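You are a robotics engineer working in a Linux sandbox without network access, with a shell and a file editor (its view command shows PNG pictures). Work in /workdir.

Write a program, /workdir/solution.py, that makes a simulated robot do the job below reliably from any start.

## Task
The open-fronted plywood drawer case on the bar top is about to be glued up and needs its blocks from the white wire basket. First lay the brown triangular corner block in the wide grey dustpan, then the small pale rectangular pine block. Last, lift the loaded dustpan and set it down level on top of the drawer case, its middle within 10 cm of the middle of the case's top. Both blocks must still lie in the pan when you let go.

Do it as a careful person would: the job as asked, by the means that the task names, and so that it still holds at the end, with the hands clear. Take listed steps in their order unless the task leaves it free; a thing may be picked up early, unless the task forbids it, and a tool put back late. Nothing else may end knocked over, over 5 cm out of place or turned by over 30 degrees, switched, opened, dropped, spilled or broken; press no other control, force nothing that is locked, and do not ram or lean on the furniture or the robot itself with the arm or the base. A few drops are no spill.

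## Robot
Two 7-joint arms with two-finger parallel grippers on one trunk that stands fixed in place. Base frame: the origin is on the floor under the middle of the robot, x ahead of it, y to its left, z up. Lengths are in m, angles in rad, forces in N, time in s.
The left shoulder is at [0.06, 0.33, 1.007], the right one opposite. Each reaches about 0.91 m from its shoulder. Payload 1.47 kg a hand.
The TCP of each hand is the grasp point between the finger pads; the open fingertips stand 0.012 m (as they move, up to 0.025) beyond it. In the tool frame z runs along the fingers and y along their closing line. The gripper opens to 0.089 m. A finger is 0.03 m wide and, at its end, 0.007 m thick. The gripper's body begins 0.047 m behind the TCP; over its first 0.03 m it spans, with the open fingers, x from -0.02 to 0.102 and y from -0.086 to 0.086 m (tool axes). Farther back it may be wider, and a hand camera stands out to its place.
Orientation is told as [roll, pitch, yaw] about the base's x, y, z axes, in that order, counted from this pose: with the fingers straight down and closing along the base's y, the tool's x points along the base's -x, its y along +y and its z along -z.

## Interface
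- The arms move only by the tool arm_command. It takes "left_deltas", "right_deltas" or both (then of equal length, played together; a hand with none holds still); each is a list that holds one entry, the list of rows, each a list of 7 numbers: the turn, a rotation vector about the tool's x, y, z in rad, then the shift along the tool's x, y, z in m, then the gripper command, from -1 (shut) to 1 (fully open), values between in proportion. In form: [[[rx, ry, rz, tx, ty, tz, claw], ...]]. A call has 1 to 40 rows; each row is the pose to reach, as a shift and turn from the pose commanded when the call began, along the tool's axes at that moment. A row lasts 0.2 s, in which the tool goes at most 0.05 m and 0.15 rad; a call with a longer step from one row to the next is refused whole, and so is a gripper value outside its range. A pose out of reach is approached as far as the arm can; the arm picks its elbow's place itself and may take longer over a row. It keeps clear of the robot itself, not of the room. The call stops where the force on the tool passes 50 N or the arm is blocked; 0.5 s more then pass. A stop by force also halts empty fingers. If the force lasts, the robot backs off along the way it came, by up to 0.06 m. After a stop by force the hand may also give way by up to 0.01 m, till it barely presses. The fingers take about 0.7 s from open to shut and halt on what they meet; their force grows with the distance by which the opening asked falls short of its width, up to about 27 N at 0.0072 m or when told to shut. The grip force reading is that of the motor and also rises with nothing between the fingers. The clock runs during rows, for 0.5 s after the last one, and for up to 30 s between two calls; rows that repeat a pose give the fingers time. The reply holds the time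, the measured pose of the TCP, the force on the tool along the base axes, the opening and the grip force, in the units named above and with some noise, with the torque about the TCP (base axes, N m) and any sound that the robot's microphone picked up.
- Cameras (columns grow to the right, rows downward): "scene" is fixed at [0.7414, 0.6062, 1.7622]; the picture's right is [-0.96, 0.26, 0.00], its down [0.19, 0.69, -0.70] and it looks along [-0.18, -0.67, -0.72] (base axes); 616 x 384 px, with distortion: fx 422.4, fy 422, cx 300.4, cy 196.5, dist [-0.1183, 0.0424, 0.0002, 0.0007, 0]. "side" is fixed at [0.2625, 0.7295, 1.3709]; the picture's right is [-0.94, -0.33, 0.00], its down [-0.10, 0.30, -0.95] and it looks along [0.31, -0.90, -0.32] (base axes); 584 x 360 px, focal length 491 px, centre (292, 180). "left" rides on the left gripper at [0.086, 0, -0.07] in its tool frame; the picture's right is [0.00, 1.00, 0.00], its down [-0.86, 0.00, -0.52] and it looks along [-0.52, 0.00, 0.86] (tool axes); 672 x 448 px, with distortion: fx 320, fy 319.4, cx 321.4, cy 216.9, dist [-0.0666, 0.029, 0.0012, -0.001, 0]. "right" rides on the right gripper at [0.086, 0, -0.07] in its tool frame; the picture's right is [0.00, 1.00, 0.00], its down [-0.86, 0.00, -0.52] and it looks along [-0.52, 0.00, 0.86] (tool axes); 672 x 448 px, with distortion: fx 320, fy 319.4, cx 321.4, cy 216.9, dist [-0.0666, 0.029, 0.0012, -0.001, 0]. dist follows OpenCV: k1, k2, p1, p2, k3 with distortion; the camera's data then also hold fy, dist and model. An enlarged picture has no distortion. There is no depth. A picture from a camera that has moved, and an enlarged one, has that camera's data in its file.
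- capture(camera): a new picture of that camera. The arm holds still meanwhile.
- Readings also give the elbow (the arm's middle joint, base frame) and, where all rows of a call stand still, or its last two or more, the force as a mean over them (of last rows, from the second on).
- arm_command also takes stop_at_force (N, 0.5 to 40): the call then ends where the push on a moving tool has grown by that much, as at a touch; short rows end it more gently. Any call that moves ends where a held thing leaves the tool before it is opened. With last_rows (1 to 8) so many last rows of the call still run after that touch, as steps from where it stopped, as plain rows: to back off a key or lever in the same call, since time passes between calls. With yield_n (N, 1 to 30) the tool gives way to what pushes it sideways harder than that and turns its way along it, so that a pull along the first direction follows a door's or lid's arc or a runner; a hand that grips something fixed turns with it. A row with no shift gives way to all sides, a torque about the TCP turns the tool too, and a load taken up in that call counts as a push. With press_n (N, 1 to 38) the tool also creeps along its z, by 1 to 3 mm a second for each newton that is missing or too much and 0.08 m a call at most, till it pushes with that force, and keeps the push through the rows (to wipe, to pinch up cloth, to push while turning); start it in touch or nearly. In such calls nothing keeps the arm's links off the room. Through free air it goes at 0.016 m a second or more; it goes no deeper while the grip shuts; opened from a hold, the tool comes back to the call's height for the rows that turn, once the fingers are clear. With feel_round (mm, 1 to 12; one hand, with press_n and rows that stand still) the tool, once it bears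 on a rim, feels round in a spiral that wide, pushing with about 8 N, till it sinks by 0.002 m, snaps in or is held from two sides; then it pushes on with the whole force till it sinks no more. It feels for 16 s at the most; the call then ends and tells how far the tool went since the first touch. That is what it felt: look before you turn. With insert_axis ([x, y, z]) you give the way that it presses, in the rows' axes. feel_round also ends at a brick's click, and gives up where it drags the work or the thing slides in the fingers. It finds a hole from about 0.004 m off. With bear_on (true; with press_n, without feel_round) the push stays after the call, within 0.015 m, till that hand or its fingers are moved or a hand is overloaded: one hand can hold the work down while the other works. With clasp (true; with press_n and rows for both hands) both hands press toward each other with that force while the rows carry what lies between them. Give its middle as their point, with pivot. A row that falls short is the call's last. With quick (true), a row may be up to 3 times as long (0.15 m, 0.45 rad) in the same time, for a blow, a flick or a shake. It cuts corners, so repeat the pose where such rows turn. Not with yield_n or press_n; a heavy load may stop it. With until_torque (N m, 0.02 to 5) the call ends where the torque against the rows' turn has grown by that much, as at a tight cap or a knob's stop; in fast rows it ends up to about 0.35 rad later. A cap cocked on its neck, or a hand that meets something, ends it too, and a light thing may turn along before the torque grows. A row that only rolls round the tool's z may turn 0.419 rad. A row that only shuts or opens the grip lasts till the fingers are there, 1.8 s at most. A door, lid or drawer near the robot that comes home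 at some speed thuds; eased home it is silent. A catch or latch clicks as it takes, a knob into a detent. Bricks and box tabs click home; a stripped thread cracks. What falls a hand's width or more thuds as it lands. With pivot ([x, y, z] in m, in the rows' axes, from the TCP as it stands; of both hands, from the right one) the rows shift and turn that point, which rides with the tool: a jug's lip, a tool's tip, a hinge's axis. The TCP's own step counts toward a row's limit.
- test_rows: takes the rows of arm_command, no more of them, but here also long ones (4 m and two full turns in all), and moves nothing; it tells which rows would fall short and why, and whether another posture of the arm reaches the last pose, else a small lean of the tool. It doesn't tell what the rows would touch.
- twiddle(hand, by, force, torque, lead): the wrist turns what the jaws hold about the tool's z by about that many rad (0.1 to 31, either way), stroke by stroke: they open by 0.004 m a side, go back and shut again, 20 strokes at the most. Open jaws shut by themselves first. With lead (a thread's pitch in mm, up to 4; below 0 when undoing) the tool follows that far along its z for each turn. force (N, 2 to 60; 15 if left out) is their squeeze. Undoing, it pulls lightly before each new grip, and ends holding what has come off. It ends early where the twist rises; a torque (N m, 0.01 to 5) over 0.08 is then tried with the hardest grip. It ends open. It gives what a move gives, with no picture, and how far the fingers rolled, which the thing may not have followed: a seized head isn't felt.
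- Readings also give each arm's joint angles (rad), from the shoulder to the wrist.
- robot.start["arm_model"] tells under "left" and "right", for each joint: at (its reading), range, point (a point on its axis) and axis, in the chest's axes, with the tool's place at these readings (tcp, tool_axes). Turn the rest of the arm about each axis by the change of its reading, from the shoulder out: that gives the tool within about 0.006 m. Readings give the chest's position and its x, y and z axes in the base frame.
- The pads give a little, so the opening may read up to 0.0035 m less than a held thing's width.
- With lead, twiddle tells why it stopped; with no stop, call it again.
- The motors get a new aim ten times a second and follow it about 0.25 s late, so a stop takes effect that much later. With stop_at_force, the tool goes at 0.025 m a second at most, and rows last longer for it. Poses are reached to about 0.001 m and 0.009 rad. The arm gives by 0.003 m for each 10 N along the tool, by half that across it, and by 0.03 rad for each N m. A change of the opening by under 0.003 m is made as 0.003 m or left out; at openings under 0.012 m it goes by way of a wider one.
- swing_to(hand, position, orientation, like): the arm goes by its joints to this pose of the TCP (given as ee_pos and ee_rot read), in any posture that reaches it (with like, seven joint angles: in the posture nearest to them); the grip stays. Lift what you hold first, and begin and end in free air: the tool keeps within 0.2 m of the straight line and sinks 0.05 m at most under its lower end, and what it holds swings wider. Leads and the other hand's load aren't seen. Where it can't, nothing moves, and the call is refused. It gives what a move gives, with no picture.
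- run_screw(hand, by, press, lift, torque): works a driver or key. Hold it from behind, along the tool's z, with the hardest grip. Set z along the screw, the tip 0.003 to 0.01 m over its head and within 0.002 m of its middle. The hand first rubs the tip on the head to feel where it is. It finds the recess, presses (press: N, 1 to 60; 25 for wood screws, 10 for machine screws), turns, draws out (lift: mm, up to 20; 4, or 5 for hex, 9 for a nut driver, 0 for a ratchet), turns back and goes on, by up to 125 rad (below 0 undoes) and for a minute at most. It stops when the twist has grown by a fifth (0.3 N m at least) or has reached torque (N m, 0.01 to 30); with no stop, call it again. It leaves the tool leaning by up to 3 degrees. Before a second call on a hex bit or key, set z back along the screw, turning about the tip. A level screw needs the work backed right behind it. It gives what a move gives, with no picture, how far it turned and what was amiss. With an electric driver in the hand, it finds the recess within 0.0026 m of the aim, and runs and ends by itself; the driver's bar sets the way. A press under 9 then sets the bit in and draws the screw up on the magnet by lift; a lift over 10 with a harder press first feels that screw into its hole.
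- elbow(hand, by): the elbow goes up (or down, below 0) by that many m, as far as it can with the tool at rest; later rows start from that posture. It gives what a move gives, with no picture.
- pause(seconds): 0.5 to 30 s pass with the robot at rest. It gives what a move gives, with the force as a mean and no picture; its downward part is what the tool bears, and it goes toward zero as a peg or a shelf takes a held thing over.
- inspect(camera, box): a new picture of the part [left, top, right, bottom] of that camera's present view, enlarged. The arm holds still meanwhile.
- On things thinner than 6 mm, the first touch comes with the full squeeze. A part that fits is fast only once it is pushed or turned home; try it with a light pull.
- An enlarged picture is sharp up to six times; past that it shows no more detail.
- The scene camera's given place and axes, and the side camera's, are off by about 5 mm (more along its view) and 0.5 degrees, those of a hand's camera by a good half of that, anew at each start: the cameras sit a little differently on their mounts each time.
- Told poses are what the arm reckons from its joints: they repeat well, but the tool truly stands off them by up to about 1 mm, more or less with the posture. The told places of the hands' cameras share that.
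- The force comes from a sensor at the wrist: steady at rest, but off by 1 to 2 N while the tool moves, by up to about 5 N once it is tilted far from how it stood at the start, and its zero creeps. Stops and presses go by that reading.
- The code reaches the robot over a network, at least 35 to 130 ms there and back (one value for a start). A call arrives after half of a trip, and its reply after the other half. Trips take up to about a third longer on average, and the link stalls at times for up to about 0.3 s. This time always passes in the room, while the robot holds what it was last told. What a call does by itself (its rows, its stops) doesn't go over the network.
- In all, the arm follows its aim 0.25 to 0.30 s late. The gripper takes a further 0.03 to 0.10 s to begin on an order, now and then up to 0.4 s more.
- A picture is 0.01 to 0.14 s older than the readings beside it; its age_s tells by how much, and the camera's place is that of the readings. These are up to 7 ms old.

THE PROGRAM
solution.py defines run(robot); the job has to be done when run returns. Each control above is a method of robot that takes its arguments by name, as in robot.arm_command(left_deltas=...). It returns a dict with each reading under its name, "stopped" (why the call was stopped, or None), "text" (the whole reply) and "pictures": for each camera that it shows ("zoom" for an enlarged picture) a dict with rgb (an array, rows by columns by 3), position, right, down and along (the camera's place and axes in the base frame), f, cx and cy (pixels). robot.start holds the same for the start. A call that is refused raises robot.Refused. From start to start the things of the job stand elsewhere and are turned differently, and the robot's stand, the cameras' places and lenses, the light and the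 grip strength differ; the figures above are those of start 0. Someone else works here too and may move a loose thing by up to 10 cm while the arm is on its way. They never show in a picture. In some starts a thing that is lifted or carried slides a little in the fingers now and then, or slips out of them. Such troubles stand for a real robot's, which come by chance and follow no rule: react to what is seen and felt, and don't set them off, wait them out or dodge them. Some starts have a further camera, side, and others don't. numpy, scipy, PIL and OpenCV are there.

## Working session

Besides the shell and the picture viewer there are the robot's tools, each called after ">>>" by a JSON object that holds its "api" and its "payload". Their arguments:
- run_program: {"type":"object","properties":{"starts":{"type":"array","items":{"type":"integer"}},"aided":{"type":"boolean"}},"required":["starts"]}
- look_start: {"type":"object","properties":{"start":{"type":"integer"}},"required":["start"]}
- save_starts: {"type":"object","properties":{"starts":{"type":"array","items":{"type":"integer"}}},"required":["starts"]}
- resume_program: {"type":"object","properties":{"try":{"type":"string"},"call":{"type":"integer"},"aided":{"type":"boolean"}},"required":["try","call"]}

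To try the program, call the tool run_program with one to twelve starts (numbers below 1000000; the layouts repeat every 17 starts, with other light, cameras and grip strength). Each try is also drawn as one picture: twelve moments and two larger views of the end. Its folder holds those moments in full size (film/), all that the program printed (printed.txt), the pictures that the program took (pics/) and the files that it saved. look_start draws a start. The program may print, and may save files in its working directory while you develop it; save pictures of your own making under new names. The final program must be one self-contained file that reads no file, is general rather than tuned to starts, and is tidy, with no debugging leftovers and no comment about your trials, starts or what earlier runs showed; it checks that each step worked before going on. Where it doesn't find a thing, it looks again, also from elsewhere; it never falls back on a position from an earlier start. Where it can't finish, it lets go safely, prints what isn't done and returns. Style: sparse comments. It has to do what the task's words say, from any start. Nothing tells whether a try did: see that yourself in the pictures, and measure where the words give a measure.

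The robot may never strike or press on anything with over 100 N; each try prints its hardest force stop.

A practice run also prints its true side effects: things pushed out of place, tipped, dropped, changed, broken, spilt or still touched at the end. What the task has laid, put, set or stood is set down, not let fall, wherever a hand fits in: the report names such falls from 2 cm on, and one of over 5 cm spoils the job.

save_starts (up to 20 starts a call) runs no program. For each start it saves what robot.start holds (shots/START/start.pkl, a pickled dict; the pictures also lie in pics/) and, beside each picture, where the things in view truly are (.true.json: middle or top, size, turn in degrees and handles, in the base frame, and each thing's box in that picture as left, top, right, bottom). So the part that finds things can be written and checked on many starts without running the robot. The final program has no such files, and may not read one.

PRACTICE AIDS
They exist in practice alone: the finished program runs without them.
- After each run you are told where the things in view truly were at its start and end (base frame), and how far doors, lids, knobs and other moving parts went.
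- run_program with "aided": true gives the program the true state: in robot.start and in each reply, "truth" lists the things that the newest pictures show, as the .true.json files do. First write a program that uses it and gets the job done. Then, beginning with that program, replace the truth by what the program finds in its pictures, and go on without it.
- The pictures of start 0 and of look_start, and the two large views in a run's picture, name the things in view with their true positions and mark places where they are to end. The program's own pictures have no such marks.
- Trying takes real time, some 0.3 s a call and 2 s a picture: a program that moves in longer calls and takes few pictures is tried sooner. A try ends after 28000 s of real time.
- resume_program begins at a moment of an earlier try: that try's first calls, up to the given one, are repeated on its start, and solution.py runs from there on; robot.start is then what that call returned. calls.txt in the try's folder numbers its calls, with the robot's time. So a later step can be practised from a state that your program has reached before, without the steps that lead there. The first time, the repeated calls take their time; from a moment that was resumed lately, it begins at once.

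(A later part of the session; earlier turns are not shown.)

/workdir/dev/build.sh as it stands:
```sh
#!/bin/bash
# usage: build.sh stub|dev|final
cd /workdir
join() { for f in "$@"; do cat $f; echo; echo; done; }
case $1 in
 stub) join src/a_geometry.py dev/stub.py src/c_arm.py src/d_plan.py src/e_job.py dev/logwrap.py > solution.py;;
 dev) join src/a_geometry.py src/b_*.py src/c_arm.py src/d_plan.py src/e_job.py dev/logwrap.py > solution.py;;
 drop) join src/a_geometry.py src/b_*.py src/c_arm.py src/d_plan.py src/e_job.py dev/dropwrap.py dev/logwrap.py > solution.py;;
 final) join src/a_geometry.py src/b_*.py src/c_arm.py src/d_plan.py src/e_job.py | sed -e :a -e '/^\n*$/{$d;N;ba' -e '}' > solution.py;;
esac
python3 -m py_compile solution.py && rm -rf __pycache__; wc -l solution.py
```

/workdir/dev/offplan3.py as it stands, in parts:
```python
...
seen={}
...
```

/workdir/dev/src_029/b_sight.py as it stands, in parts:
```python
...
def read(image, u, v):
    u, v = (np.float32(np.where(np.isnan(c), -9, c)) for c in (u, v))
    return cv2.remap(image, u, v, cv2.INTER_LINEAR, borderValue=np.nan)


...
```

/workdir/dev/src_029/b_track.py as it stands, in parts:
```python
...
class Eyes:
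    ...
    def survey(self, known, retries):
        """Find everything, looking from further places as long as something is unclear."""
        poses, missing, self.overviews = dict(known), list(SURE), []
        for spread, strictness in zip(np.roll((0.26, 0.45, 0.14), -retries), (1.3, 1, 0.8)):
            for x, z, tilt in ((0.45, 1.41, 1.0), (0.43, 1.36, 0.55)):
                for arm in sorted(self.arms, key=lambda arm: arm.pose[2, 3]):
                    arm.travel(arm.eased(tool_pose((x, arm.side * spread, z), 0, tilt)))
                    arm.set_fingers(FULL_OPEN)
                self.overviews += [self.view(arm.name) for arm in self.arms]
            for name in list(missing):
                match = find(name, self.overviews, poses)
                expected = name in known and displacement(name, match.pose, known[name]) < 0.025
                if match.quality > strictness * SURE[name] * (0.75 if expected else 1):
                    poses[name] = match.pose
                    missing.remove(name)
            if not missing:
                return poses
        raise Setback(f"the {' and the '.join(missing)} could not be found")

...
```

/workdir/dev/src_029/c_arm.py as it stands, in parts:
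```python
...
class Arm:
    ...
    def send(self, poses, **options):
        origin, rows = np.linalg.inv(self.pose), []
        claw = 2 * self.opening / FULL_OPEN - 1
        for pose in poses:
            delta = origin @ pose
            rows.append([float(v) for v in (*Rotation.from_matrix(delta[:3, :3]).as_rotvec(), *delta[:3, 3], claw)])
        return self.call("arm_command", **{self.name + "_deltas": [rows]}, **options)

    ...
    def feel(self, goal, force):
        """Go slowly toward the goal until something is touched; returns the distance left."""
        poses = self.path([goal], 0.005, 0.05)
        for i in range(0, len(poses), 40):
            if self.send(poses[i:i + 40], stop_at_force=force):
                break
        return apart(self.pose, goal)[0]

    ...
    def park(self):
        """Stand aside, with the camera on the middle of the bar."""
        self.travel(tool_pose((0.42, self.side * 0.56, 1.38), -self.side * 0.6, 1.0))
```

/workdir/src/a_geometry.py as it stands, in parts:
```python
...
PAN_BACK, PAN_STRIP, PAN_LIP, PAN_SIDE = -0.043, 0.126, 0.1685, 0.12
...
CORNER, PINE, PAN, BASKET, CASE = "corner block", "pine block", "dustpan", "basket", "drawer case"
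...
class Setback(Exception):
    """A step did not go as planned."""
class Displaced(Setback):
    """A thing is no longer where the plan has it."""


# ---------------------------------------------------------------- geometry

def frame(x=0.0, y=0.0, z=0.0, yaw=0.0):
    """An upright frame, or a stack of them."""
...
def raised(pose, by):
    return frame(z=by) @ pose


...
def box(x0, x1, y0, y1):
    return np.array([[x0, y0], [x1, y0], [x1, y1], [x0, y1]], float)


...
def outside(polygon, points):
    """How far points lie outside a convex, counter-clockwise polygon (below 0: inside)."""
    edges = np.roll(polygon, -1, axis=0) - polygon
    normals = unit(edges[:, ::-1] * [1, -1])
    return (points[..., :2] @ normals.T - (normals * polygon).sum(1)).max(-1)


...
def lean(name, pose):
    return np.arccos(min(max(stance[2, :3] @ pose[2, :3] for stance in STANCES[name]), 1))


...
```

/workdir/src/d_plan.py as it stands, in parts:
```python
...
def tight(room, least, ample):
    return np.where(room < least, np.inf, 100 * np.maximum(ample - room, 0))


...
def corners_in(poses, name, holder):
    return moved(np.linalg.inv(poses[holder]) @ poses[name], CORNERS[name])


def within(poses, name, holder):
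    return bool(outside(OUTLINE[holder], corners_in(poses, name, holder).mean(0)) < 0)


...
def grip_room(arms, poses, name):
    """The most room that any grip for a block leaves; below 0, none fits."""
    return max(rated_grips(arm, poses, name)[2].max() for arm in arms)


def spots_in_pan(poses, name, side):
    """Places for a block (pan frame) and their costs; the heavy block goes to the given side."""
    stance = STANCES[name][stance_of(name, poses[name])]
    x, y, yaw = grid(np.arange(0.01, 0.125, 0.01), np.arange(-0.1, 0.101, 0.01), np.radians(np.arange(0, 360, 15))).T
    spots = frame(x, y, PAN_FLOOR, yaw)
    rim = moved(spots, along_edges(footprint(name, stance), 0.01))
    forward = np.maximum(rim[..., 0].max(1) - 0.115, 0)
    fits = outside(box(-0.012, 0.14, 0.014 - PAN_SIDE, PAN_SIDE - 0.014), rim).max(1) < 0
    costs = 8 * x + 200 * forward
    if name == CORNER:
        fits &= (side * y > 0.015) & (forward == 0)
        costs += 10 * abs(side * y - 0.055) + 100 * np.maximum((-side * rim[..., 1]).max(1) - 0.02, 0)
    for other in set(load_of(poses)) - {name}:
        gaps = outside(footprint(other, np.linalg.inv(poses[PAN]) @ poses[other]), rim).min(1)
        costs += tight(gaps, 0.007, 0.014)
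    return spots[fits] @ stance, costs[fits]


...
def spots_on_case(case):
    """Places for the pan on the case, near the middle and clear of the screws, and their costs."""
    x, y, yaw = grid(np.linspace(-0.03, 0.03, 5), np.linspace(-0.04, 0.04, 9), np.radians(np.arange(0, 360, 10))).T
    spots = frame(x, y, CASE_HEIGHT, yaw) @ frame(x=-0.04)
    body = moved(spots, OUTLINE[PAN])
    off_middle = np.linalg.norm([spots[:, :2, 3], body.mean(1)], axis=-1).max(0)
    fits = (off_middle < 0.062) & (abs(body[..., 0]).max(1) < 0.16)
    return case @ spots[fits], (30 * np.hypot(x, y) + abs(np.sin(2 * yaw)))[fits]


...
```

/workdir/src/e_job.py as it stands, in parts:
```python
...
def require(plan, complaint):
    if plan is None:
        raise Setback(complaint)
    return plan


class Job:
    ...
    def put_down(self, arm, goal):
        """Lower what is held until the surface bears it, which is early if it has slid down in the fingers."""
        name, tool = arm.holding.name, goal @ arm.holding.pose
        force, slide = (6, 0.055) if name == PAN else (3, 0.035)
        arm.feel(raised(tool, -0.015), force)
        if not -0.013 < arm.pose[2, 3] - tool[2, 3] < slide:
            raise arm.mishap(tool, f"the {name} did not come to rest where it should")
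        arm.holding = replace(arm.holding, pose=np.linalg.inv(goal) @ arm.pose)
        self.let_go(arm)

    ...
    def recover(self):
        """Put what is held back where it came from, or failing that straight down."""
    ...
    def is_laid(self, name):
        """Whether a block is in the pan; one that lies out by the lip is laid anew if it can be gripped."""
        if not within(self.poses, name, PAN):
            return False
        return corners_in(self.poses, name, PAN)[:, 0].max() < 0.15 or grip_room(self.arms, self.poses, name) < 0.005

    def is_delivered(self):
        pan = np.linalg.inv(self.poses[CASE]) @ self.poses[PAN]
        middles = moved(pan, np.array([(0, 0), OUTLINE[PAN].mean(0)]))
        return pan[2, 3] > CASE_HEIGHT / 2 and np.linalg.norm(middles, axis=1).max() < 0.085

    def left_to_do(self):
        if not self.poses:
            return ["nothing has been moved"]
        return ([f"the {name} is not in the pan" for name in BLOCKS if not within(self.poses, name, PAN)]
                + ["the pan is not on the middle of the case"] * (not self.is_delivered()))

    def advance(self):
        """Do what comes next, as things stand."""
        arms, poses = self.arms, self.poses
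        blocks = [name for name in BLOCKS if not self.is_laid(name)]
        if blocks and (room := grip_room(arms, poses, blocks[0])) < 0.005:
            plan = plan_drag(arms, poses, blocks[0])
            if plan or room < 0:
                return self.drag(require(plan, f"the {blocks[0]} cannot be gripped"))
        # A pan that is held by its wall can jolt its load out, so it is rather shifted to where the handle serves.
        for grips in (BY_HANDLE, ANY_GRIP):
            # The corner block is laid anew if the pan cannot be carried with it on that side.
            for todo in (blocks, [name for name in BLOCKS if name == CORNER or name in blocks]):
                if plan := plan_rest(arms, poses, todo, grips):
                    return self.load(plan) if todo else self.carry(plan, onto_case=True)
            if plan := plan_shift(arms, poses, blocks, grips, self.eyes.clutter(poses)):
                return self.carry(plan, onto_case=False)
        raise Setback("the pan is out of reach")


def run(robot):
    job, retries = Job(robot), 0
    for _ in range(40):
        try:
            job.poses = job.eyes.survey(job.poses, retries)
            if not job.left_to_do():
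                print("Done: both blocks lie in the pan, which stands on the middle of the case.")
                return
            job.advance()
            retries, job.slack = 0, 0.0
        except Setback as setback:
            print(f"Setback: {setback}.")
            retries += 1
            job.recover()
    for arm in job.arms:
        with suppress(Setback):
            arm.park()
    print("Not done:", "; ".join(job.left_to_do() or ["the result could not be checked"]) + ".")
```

```bash
cd /workdir; for f in $(grep -l "left the tool" runs/*/log.txt); do echo "== $f"; grep -E '^[0-9]+ arm_command' $f | grep -B4 "left the tool" | sed -e 's/arm_command //; s/sfNone //; s/ q\[[^]]*\]//; s/  */ /g; s/, /,/g; s/ e1\.[0-9]*//; s/ F\[.*stopped/ stopped/; s/ F\[.*//' | cut -c1-105; done | head -150
```

```text
== runs/014_start23/log.txt
42 left n1 t77.8 p[0.4698,0.1642,0.9841] r[ 0. -5. -133.] gap0.0888 gf0.0
43 left n12 sf5 t80.8 p[0.4706,0.1647,0.9247] r[ -0. -5. -133.] gap0.0888 gf0.2
44 left n1 t82.4 p[0.4706,0.1647,0.925] r[ -0. -5. -133.] gap0.0708 gf25.9
45 left n3 t83.7 p[0.4704,0.1649,0.9448] r[ -0. -5. -133.] gap0.0708 gf26.3
46 left n7 t85.4 p[0.4699,0.1642,1.0773] r[ 0. -5. -133.] gap0.0 gf21.1 stopped in row 6 (left hand): the
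--
60 left n12 sf5 t108.1 p[0.4704,0.1639,0.9245] r[ -0. -5. -133.] gap0.0888 gf0.0
61 left n1 t109.7 p[0.4705,0.1641,0.9246] r[ -0. -5. -133.] gap0.0708 gf25.7
62 left n3 t111.0 p[0.4704,0.1638,0.9448] r[ -0. -5. -133.] gap0.0708 gf25.8
63 left n7 t113.0 p[0.4697,0.1648,1.1113] r[ -0. -5. -133.] gap0.0708 gf26.1
64 left n17 t116.5 p[0.441,-0.0432,1.1723] r[ 1. 5. 159.] gap0.0 gf21.1 stopped in row 13 (left hand): th
== runs/014_start30/log.txt
12 left n1 t22.2 p[0.5254,0.165,0.9886] r[-1. 25. 45.] gap0.0887 gf0.0
13 left n13 sf5 t25.3 p[0.5245,0.1649,0.9276] r[ 0. 25. 45.] gap0.0887 gf0.0
14 left n1 t26.8 p[0.5243,0.1648,0.9276] r[ 0. 25. 45.] gap0.0707 gf27.0
15 left n3 t28.0 p[0.5247,0.1649,0.9475] r[ 0. 25. 45.] gap0.0707 gf27.0
16 left n7 t29.4 p[0.5239,0.1652,1.0365] r[ 0. 25. 45.] gap0.0 gf9.3 stopped in row 4 (left hand): the he
--
57 left n1 t96.2 p[0.5097,0.1122,0.9905] r[ 0. -15. -159.] gap0.0716 gf0.0
58 left n12 sf5 t99.1 p[0.5106,0.1131,0.9312] r[ -0. -15. -158.] gap0.0716 gf0.0
59 left n1 t100.8 p[0.5116,0.1141,0.9316] r[ -0. -15. -158.] gap0.0505 gf24.2
60 left n3 t102.6 p[0.5115,0.1141,0.9522] r[ -0. -15. -158.] gap0.0412 gf25.3
61 left n7 t103.8 p[0.5095,0.1129,1.0386] r[ -0. -15. -158.] gap0.0 gf20.6 stopped in row 4 (left hand): 
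--
75 left n1 t123.7 p[0.4806,0.1004,0.9893] r[ 0. -25. -160.] gap0.0781 gf0.1
76 left n13 sf5 t126.8 p[0.4801,0.1012,0.9283] r[ 0. -25. -161.] gap0.0784 gf0.1
77 left n1 t128.3 p[0.4817,0.1028,0.9296] r[ 0. -25. -161.] gap0.0651 gf24.9
78 left n3 t130.1 p[0.4807,0.1017,0.9488] r[ -0. -25. -161.] gap0.0484 gf22.1
79 left n6 t131.5 p[0.4798,0.1014,1.105] r[ 3. -22. -162.] gap0.0 gf21.8 stopped in row 5 (left hand): th
== runs/014_start31/log.txt
55 left n1 t76.9 p[0.51,0.186,0.9896] r[ -0. -10. -157.] gap0.072 gf0.1
56 left n12 sf5 t80.0 p[0.5109,0.1859,0.9289] r[ -0. -10. -157.] gap0.072 gf0.0
57 left n1 t81.5 p[0.511,0.186,0.9293] r[ 0. -10. -158.] gap0.0512 gf26.4
58 left n3 t82.8 p[0.5111,0.1856,0.9494] r[ 0. -10. -158.] gap0.0508 gf25.7
59 left n7 t85.1 p[0.5105,0.1853,1.1126] r[ 0. -10. -157.] gap0.04 gf26.1 stopped in row 7 (left hand): t
60 left n2 t86.2 p[0.51,0.1864,1.1697] r[ -0. -10. -157.] gap0.0 gf19.8 stopped in row 2 (left hand): the
== runs/014_start33/log.txt
12 left n1 t20.9 p[0.4693,0.2131,0.9833] r[ -0. -0. -136.] gap0.0889 gf0.1
13 left n13 sf5 t24.1 p[0.4698,0.2121,0.9231] r[ 0. -0. -136.] gap0.0889 gf0.0
14 left n1 t25.7 p[0.4702,0.2119,0.9235] r[ 0. -0. -136.] gap0.0707 gf27.7
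15 left n3 t26.9 p[0.4697,0.2119,0.9433] r[ 0. 0. -136.] gap0.0707 gf27.9
16 left n7 t28.8 p[0.469,0.2121,1.1111] r[ 0. 0. -136.] gap0.0157 gf3.3 stopped in row 7 (left hand): the
== runs/020_start39/log.txt
75 left n1 t162.2 p[0.4662,0.2616,0.9861] r[-0. 20. 41.] gap0.0888
76 left n12 sf5 t165.2 p[0.4658,0.2615,0.9262] r[ 0. 20. 41.] gap0.0888
77 left n1 t167.0 p[0.4657,0.2615,0.9262] r[ 0. 20. 41.] gap0.0707
78 left n3 t168.2 p[0.4651,0.2611,0.9461] r[ 0. 20. 41.] gap0.0707
79 left n7 t169.9 p[0.4657,0.2615,1.0837] r[ 0. 20. 41.] gap0.0215 stopped in row 6 (left hand): the held
== runs/021_start37/log.txt
21 left n2 t44.0 p[0.4248,0.5154,1.1802] r[ -0. -10. -135.] gap0.0707
22 left n15 t47.8 p[0.4375,0.0454,1.171] r[ -0. -10. 140.] gap0.0707
23 left n3 t49.1 p[0.4386,0.0463,1.0818] r[ 0. -10. 140.] gap0.0707
25 right n1 t50.4 p[0.4197,-0.5599,1.379] r[ 0. 58. -145.] gap0.0888
26 left n3 t51.8 p[0.4367,0.0458,1.1693] r[ 0. -10. 140.] gap0.0 stopped in row 3 (left hand): the held t
--
76 left n1 t138.9 p[0.3694,0.1008,0.9762] r[ 0. 40. -160.] gap0.0275
77 left n12 sf5 t142.0 p[0.4046,0.1147,0.9299] r[ 0. 40. -160.] gap0.0275
78 left n1 t143.3 p[0.405,0.1146,0.9301] r[ 0. 40. -160.] gap0.0029
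79 left n6 t145.2 p[0.4048,0.1138,0.9549] r[ 0. 40. -160.] gap0.0032
80 left n10 t146.8 p[0.4043,0.115,1.0554] r[ 1. 40. -160.] gap0.0 stopped in row 6 (left hand): the held 
== runs/021_start43/log.txt
17 left n1 t45.4 p[0.5245,0.1648,0.9272] r[-0. 25. 44.] gap0.0708
18 left n3 t46.6 p[0.5243,0.1652,0.9466] r[-0. 25. 44.] gap0.0708
19 left n7 t48.8 p[0.5246,0.1637,1.1115] r[-0. 25. 45.] gap0.0708
20 right n1 t49.6 p[0.42,-0.5598,1.3798] r[ 0. 57. -145.] gap0.0888
21 left n2 t51.2 p[0.5249,0.1638,1.183] r[-3. 24. 44.] gap0.0 stopped in row 2 (left hand): the held thin
--
48 left n3 t99.3 p[0.5496,0.1542,0.9454] r[ -0. 15. -135.] gap0.0708
49 left n7 t101.3 p[0.5503,0.1549,1.1117] r[ -0. 15. -135.] gap0.0708
50 right n1 t102.1 p[0.4198,-0.5603,1.3801] r[ 0. 57. -145.] gap0.0888
51 left n2 t103.3 p[0.5494,0.1556,1.182] r[ -0. 15. -135.] gap0.0708
52 left n15 t106.4 p[0.5273,-0.136,1.1727] r[ 3. 28. 162.] gap0.0 stopped in row 12 (left hand): the held
== runs/021_start51/log.txt
45 left n1 t98.0 p[0.5228,0.1145,0.9265] r[-0. 20. 45.] gap0.071
46 left n3 t99.4 p[0.523,0.1151,0.946] r[-0. 20. 45.] gap0.071
47 left n7 t101.6 p[0.5228,0.1142,1.112] r[-0. 20. 45.] gap0.071
48 right n1 t102.4 p[0.42,-0.5602,1.3797] r[ -0. 57. -146.] gap0.0889
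49 left n2 t103.4 p[0.5229,0.1146,1.1818] r[-3. 19. 44.] gap0.0597 stopped in row 2 (left hand): the held
== runs/022_start58/log.txt
15 left n1 t32.6 p[0.4687,0.2132,0.9834] r[ 0. -5. -136.] gap0.0887
16 left n12 sf5 t35.6 p[0.4694,0.213,0.924] r[ -0. -5. -136.] gap0.0887
17 left n1 t37.2 p[0.4692,0.2131,0.924] r[ -0. -5. -136.] gap0.0708
18 left n3 t38.4 p[0.4691,0.213,0.9434] r[ -0. -5. -136.] gap0.0708
19 left n7 t40.9 p[0.4693,0.2127,1.1119] r[ -0. -5. -136.] gap0.0 stopped in row 7 (left hand): the held 
== runs/022_start60/log.txt
23 left n1 t63.3 p[0.5269,0.1673,0.9809] r[ 0. 20. 45.] gap0.0888
24 left n13 sf5 t66.5 p[0.5269,0.1672,0.9197] r[ 0. 20. 45.] gap0.0888
25 left n1 t68.3 p[0.5282,0.1685,0.9227] r[-0. 20. 45.] gap0.0709
26 left n3 t69.5 p[0.5269,0.1684,0.9395] r[-0. 20. 45.] gap0.0709
27 left n7 t71.1 p[0.5276,0.1682,1.0399] r[-0. 20. 45.] gap0.0 stopped in row 5 (left hand): the held thi
== runs/024_start60/log.txt
51 left n1 t273.6 p[0.5383,0.1478,0.9853] r[ -0. 15. 144.] gap0.0888
52 left n12 sf5 t276.7 p[0.5391,0.1468,0.9259] r[ 0. 15. 144.] gap0.0888
53 left n1 t278.5 p[0.5391,0.1468,0.9259] r[ 1. 15. 144.] gap0.0709
54 left n3 t279.7 p[0.5388,0.1469,0.9456] r[ 1. 15. 144.] gap0.0709
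55 left n7 t281.1 p[0.5383,0.1466,1.0428] r[ 0. 15. 144.] gap0.0175 stopped in row 5 (left hand): the hel
--
83 left n3 t331.5 p[0.5296,0.1495,0.9442] r[ -0. 10. 141.] gap0.0709
84 left n7 t333.6 p[0.5299,0.1478,1.1117] r[ -0. 10. 141.] gap0.0709
85 right n1 t334.4 p[0.4196,-0.5598,1.38] r[ 1. 57. -145.] gap0.0888
86 left n2 t335.6 p[0.5299,0.1479,1.1825] r[ -0. 10. 141.] gap0.0709
87 left n15 t339.8 p[0.4662,-0.2479,1.1683] r[ 6. 29. 143.] gap0.0 stopped in row 15 (left hand): the hel
== runs/028_start61/log.txt
47 left n3 t92.2 p[0.5233,0.1122,0.9465] r[-0. 25. 45.] gap0.0709
48 left n7 t94.2 p[0.524,0.1119,1.1123] r[-0. 25. 45.] gap0.0709
49 right n1 t95.0 p[0.4198,-0.5602,1.3798] r[ 0. 57. -145.] gap0.0888
50 left n2 t96.0 p[0.5236,0.1111,1.1822] r[-6. 23. 42.] gap0.0709
51 left n20 t100.8 p[0.5834,-0.2071,1.1724] r[ 6. 42. 153.] gap0.0 stopped in row 20 (left hand): the hel
== runs/028_start64/log.txt
18 left n3 t49.3 p[0.5226,0.1632,0.9469] r[-0. 25. 45.] gap0.0707
19 left n7 t51.3 p[0.5232,0.164,1.1112] r[ 0. 25. 45.] gap0.0707
20 right n1 t52.1 p[0.4204,-0.5592,1.3804] r[ 0. 58. -146.] gap0.089
21 left n2 t53.2 p[0.5235,0.1637,1.1816] r[-3. 24. 44.] gap0.0707
22 left n15 t54.8 p[0.5214,0.0478,1.1783] r[-3. 28. 65.] gap0.0 stopped in row 5 (left hand): the held th
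--
94 left n1 t203.9 p[0.5389,0.1325,0.9841] r[ 0. 10. 144.] gap0.089
95 left n12 sf5 t206.9 p[0.5379,0.1312,0.9241] r[ 0. 10. 144.] gap0.089
96 left n1 t208.8 p[0.5379,0.1314,0.9246] r[ 0. 10. 144.] gap0.0707
97 left n3 t210.0 p[0.5381,0.1313,0.9447] r[ 0. 10. 144.] gap0.0707
98 left n7 t211.8 p[0.5369,0.1318,1.0466] r[ 0. 10. 143.] gap0.0 stopped in row 5 (left hand): the held t
--
116 left n13 sf5 t239.5 p[0.5364,0.1323,0.9226] r[ -0. 5. 143.] gap0.089
117 left n1 t241.3 p[0.5368,0.1322,0.923] r[ -0. 5. 143.] gap0.0707
118 left n3 t242.5 p[0.5363,0.1324,0.9431] r[ -0. 5. 143.] gap0.0707
119 left n7 t244.6 p[0.5377,0.133,1.112] r[ -0. 5. 143.] gap0.071
120 right n1 t245.0 p[0.4199,-0.5597,1.3801] r[ -0. 57. -146.] gap0.089 stopped in row 1 (left hand): the
== runs/032_start77/log.txt
131 right n1 t249.1 p[0.4632,-0.3584,0.9774] r[ -0. 45. -99.] gap0.0396
132 right n12 sf5 t252.1 p[0.4704,-0.3177,0.9346] r[ -0. 45. -99.] gap0.0396
133 right n1 t253.4 p[0.4702,-0.3178,0.9347] r[ -0. 45. -99.] gap0.022
134 right n6 t255.2 p[0.4712,-0.3179,0.96] r[ 0. 45. -99.] gap0.022
135 right n10 t257.8 p[0.4692,-0.318,1.1506] r[ 0. 45. -99.] gap0.0 stopped in row 10 (right hand): the h
== runs/032_start83/log.txt
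45 right n1 t84.2 p[0.3749,-0.0361,0.9251] r[ -0. -10. -135.] gap0.0708
46 right n3 t85.4 p[0.3743,-0.0357,0.945] r[ -0. -10. -135.] gap0.0708
47 right n7 t87.4 p[0.3746,-0.0367,1.1119] r[ -0. -10. -135.] gap0.0708
48 right n2 t88.6 p[0.3747,-0.0367,1.1822] r[ -0. -10. -135.] gap0.0708
49 right n20 t90.5 p[0.4062,-0.2098,1.1779] r[ -0. -10. -133.] gap0.0 stopped in row 6 (right hand): the 
--
69 right n7 t123.7 p[0.4051,-0.0886,1.1116] r[ 0. -0. -82.] gap0.038
70 right n2 t124.9 p[0.4051,-0.0892,1.1818] r[ 0. -0. -81.] gap0.038
71 right n20 t129.6 p[0.4847,-0.6219,1.168] r[ -0. -0. 142.] gap0.038
72 right n2 t130.6 p[0.485,-0.6215,1.0959] r[ -0. 0. 142.] gap0.038
74 right n21 sf5 t131.4 p[0.4851,-0.6217,1.0939] r[ -0. -0. 142.] gap0.0 stopped in row 1 (right hand): t
== runs/032_start84/log.txt
45 left n1 t85.7 p[0.4676,0.2147,0.9229] r[ -0. -0. -136.] gap0.0708
46 left n3 t86.9 p[0.4668,0.2151,0.9425] r[ 0. -0. -136.] gap0.0708
47 left n7 t88.9 p[0.4678,0.2148,1.1119] r[ -0. -0. -136.] gap0.0708
48 left n2 t89.9 p[0.4676,0.2148,1.1822] r[ -0. -0. -136.] gap0.0708
```

```bash
cd /workdir; cp -r src dev/src_032; python3 - <<'E'
import re
def sub(f,a,b):
    s=open(f).read(); assert s.count(a)==1,(f,a,s.count(a)); open(f,'w').write(s.replace(a,b))
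sub('src/d_plan.py','''    forward = np.maximum(rim[..., 0].max(1) - 0.115, 0)
    fits = outside(box(-0.012, 0.14, 0.014 - PAN_SIDE, PAN_SIDE - 0.014), rim).max(1) < 0
    costs = 8 * x + 200 * forward
    if name == CORNER:
        fits &= (side * y > 0.015) & (forward == 0)
''','''    # The strip along the lip is raised: it keeps a block in, but one that lies on it slides off.
    fits = outside(box(-0.012, PAN_STRIP - 0.01, 0.014 - PAN_SIDE, PAN_SIDE - 0.014), rim).max(1) < 0
    costs = 8 * x + tight(PAN_STRIP - rim[..., 0].max(1), 0, 0.02)
    if name == CORNER:
        fits &= side * y > 0.015
''')
sub('src/d_plan.py','''    """Places for the pan on the case, near the middle and clear of the screws, and their costs."""''',
'''    """Places for the pan on the case, near the middle and clear of the screws and the wall, and their costs."""''')
sub('src/d_plan.py','''    fits = (off_middle < 0.062) & (abs(body[..., 0]).max(1) < 0.16)
''','''    rearmost = (np.sign(case[0, 1]) * body[..., 1]).max(1)
    fits = (off_middle < 0.072) & (abs(body[..., 0]).max(1) < 0.16) & (rearmost < 0.117)
''')
sub('src/e_job.py','''        arm.feel(raised(tool, -0.015), force)
        if not -0.013''','''        # An early stop is only believed once another push gets no further.
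        before = np.inf
        while 0.023 < (left := arm.feel(raised(tool, -0.015), force)) < before - 0.004:
            before = left
        if not -0.013''')
sub('src/e_job.py','''        """Whether a block is in the pan; one that lies out by the lip is laid anew if it can be gripped."""
        if not within(self.poses, name, PAN):
            return False
        return corners_in(self.poses, name, PAN)[:, 0].max() < 0.15 or grip_room(self.arms, self.poses, name) < 0.005
''','''        """Whether a block is in the pan; one that leans or lies on the lip is laid anew if it can be gripped."""
        poses = self.poses
        secure = corners_in(poses, name, PAN)[:, 0].max() < PAN_STRIP and lean(name, poses[name]) < 0.1
        return within(poses, name, PAN) and (secure or grip_room(self.arms, poses, name) < 0.005)
''')
sub('src/e_job.py','.max() < 0.085','.max() < 0.088')
sub('src/a_geometry.py','''    """A thing is no longer where the plan has it."""
''','''    """A thing is no longer where the plan has it."""


class Impasse(Setback):
    """No way forward can be seen."""
''')
sub('src/b_track.py','''raise Setback(f"the {' and the '.join(missing)} could''','''raise Impasse(f"the {' and the '.join(missing)} could''')
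sub('src/e_job.py','''        raise Setback(complaint)
    return plan''','''        raise Impasse(complaint)
    return plan''')
sub('src/e_job.py','''        raise Setback("the pan is out of reach")''','''        raise Impasse("the pan is out of reach")''')
s=open('src/e_job.py').read()
s=s[:s.index('def run(robot):')]+'''def run(robot):
    job, setbacks = Job(robot), []
    for _ in range(40):
        try:
            job.poses = job.eyes.survey(job.poses, len(setbacks))
            if not job.left_to_do():
                print("Done: both blocks lie in the pan, which stands on the middle of the case.")
                return
            job.advance()
            setbacks, job.slack = [], 0.0
        except Setback as setback:
            print(f"Setback: {setback}.")
            setbacks.append(setback)
            job.recover()
        if sum(isinstance(setback, Impasse) for setback in setbacks[-4:]) == 4:
            break
    for arm in job.arms:
        with suppress(Setback):
            arm.park()
    reasons = job.left_to_do() + [str(setback) for setback in setbacks[-1:]]
    print("Not done:", "; ".join(reasons or ["the result could not be checked"]) + ".")
'''
open('src/e_job.py','w').write(s)
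E
dev/build.sh dev; cat dev/offplan3.py; cat dev/logwrap.py
```

```text
1376 solution.py
"""plan every layout from a logged first survey (real clutter map)"""
exec(open('/workdir/dev/rp.py').read().split("if __name__=='__main__':\n  for k")[0])
def d(p): return p and f"{p.arm.name[0]} c{p.cost:.1f} {'wall' if p.grip.side else 'handle'} goal {np.round(p.goal[:2,3],2)} {np.degrees(yaw_of(p.goal)):.0f}"
seen={}
for r in sorted(glob.glob('/workdir/runs/02[0-28]_*')):
    s=int(r.split('start')[1]); seen[s%17]=r.split('/')[-1]
for L,r in sorted(seen.items()):
    if len(sys.argv)>1 and str(L) not in sys.argv[1:]: continue
    arms,P,e=survey_of(r,1); cl=e.clutter(P); s=f'L{L} pan {np.round(P[PAN][:2,3],2)} {np.degrees(yaw_of(P[PAN])):.0f}'
    if not plan_rest(arms,P,list(BLOCKS),BY_HANDLE):
        t=time.time(); p=plan_shift(arms,P,list(BLOCKS),BY_HANDLE,cl); s+=f' SHIFT {d(p)} {time.time()-t:.0f}s'
        if not p: print(s); continue
        P=with_moved(P,PAN,p.goal)
    for n in BLOCKS:
        p=plan_rest(arms,P,list(BLOCKS)[n==PINE:],BY_HANDLE); P[n]=p.goal; s+=f' | {p.arm.name[0]} c{p.cost:.1f} x{corners_in(P,n,PAN)[:,0].max():.3f}'
    print(s,'|',d(plan_rest(arms,P,[],BY_HANDLE)),flush=True)
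import pickle, time as _time, builtins
_run=run
_NAMES={'corner block':CORNER,'pine block':PINE,'dustpan':PAN,'freezer basket':BASKET,'plywood drawer case':CASE}
class _Log:
    def __init__(s,robot):
        s._r=robot; s.start=robot.start; s.Refused=robot.Refused; s.n=0; s.last={t['name']:t for t in robot.start.get('truth',[])}; s.now=dict(s.last); s.f=open('log.txt','w'); s.pic=None; s.k=0
    def say(s,line): s.f.write(line+'\n'); s.f.flush()
    def __getattr__(s,name):
        fn=getattr(s._r,name)
        def call(**k):
            try: r=fn(**k)
            except s.Refused as e: s.say(f'REFUSED {name} {e}'); raise
            s.n+=1
            h='left' if 'left_deltas' in k else 'right' if 'right_deltas' in k else k.get('hand')
            line=f'{s.n} {name} {k.get("camera","")}'
            if name=='capture': s.pic=r['pictures'][k['camera']]
            if h:
                line+=f"{h} n{len(k.get(h+'_deltas',[[]])[0])} sf{k.get('stop_at_force')} t{r['t']} p{r[h+'_ee_pos']} r{np.round(np.degrees(r[h+'_ee_rot']))} q{np.round(r[h+'_joint angles'],1).tolist()} e{r[h+'_elbow'][2]:.2f} gap{r[h+'_finger_gap']} F{r[h+'_contact_force']} T{r[h+'_wrist_torque']} {(r['stopped'] or '')[:90]} {r.get('sound','')}"
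                extra=[l for l in r['text'].split('\n') if not l.startswith(('t:','left_','right_','chest','truth','left joints','right joints','stopped in'))]
                if extra: line+=' |'+' '.join(extra)[:200]
            for t in r.get('truth',[]):
                o=s.last.get(t['name']); s.now[t['name']]=t
                if o and 'yaw' in t and (np.linalg.norm(np.subtract(o['centre'],t['centre']))>0.0015 or abs(o['yaw']-t['yaw'])>1 or abs(o.get('tilt',0)-t.get('tilt',0))>1):
                    line+=f"\n      ~ {t['name']} {t['centre']} yaw {t['yaw']} tilt {t.get('tilt')} z {t['foot_top_z']}"
                    s.last[t['name']]=t
                if not o: s.last[t['name']]=t
            s.say(line)
            return r
        return call
def run(robot):
    L=_Log(robot); pr=builtins.print; G=globals()
    def p(*a,**k):
        pr(f'[{L.n}]',*a,**k); L.say('### '+' '.join(map(str,a)))
    G['print']=p
    view0=Eyes.view
    def view(self,camera,*a,**k):
        v=view0(self,camera,*a,**k); v.file=f'w{L.n:03d}_{camera}.pkl'; v.camera=camera
        pickle.dump(dict(picture=L.pic,hidden=np.packbits(v.hidden),position=v.position,colour=self.bar_colours[camera],mounts=dict(self.mounts)),open(v.file,'wb')); return v
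    Eyes.view=view; depth=[0]
    def describe(name,pose):
        c=moved(pose,CORNERS[name].mean(0)[None])[0]; s=f'at {np.round(c,3).tolist()} yaw{np.degrees(yaw_of(pose)):.0f} st{stance_of(name,pose)} lean{np.degrees(lean(name,pose)):.0f}'
        t={_NAMES.get(k):v for k,v in L.now.items()}.get(name)
        if t and 'yaw' in t:
            if t.get('tilt',0)>3: return s+f" TRUE {t['centre']} tilt {t['tilt']}",None
            T=frame(*t['centre'][:2],t['foot_top_z'][0],np.radians(t['yaw'])); dy=np.degrees(wrap(yaw_of(pose)-yaw_of(T)))
            if LOOKS[name][0].period<4: dy=(dy+90)%180-90
            e=(c-moved(T,CORNERS[name].mean(0)[None])[0])*1000
            return s+f' err {e[0]:+.0f},{e[1]:+.0f},{e[2]:+.0f} {dy:+.1f}deg',T
        return s,None
    def wrap_find(fname):
        f0=G[fname]
        def f(name,views,poses):
            depth[0]+=1; t=_time.process_time(); m=f0(name,views,poses); depth[0]-=1
            if not depth[0]:
                s,T=describe(name,m.pose); L.k+=1
                L.say(f"  ? {L.k} {fname} {name} v{len(views)} q{m.quality:.2f} s{m.seen:.2f} {s} {_time.process_time()-t:.1f}s")
                pickle.dump(dict(fn=fname,name=name,views=[v.file for v in views],poses=dict(poses),pose=m.pose,quality=m.quality,true=T),open(f'f{L.k:03d}.pkl','wb'))
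            return m
        G[fname]=f
    wrap_find('find'); wrap_find('find_near')
    held0=Eyes.held_pan
    def held(self,arm):
        r=held0(self,arm); L.say(f'  ? held sag {arm.load_pose[2,3]-r[2,3]:.3f} '+describe(PAN,r)[0]); return r
    Eyes.held_pan=held
    for m in ('load','drag','carry'):
        def mk(m,f0):
            def f(self,plan,*a,**k):
                L.say(f"### {m} {plan.grip.name} {plan.arm.name} cost {plan.cost:.2f} grip {np.round(plan.grip.pose[:3,3],3)} {np.round(np.degrees(tool_angles(plan.grip.pose)))} open {plan.grip.opening:.3f} goal {np.round(plan.goal[:3,3],3)} {np.degrees(yaw_of(plan.goal)):.0f} {a} {k}")
                if m=='drag' or k.get('onto_case') is False: pr(f'[{L.n}]',m,plan.grip.name)
                return f0(self,plan,*a,**k)
            return f
        setattr(Job,m,mk(m,getattr(Job,m)))
    _run(L)
```

```bash
cd /workdir; (python3 dev/offplan3.py 0 1 2 3 4 5 6 7 > /tmp/a.txt 2>&1 & python3 dev/offplan3.py 8 9 10 11 12 13 14 15 16 > /tmp/b.txt 2>&1; wait); cat /tmp/a.txt /tmp/b.txt
```

```text
L0 pan [ 0.52 -0.42] 74 SHIFT r c7.6 handle goal [ 0.52 -0.26] 89 7s | l c7.1 x0.106 | l c4.3 x0.109 | r c1.3 handle goal [ 0.81 -0.1 ] 4
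L1 pan [ 0.42 -0.45] -80 SHIFT r c5.8 wall goal [ 0.44 -0.55] -80 4s | r c4.7 x0.106 | r c3.4 x0.104 | r c1.2 handle goal [ 0.76 -0.45] -2
L2 pan [ 0.51 -0.13] 93 | l c5.0 x0.091 | l c3.9 x0.108 | r c1.5 handle goal [ 0.8  -0.09] -14
L3 pan [0.45 0.09] -70 SHIFT r c6.1 wall goal [ 0.5  -0.01] -70 4s | l c5.0 x0.107 | l c3.6 x0.108 | l c1.1 handle goal [0.77 0.09] 2
L4 pan [0.43 0.07] -2 | l c4.8 x0.091 | l c3.4 x0.110 | l c0.8 handle goal [0.77 0.17] 4
L5 pan [ 0.51 -0.09] -83 SHIFT r c6.0 wall goal [ 0.44 -0.07] -23 3s | l c4.5 x0.091 | l c3.3 x0.110 | r c0.9 handle goal [ 0.8  -0.08] -2
L6 pan [ 0.48 -0.19] 100 | l c5.7 x0.101 | l c4.0 x0.108 | r c1.5 handle goal [ 0.81 -0.19] -7
L7 pan [ 0.47 -0.26] 77 | l c7.9 x0.107 | l c5.4 x0.108 | r c1.3 handle goal [ 0.78 -0.16] -21
L8 pan [ 0.52 -0.27] 90 | l c8.8 x0.106 | l c6.0 x0.108 | r c1.4 handle goal [ 0.79 -0.06] -3
L9 pan [ 0.55 -0.21] -174 SHIFT r c8.6 wall goal [ 0.5  -0.21] 96 2s | l c7.0 x0.091 | l c5.6 x0.110 | r c1.4 handle goal [ 0.83 -0.18] 2
L10 pan [ 0.57 -0.38] 90 SHIFT r c8.9 handle goal [ 0.56 -0.26] 90 6s | l c8.2 x0.106 | l c4.8 x0.109 | r c1.4 handle goal [ 0.85 -0.24] -12
L12 pan [ 0.43 -0.01] 8 | l c5.0 x0.091 | l c3.8 x0.109 | l c0.8 handle goal [0.77 0.24] 4
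L13 pan [ 0.5 -0.3] 94 | l c10.2 x0.107 | l c6.7 x0.108 | r c1.7 handle goal [ 0.84 -0.2 ] -18
L14 pan [ 0.53 -0.25] -65 SHIFT r c5.2 handle goal [ 0.44 -0.11] -5 2s | l c4.6 x0.107 | l c3.1 x0.107 | r c0.8 handle goal [ 0.83 -0.23] 5
L15 pan [ 0.42 -0.47] 7 SHIFT r c6.3 wall goal [ 0.44 -0.57] 22 4s | r c5.0 x0.091 | r c3.8 x0.109 | r c0.9 handle goal [ 0.74 -0.33] -7
```

```bash
cd /workdir; dev/build.sh final; awk 'length>120' solution.py
```

```text
1299 solution.py
```

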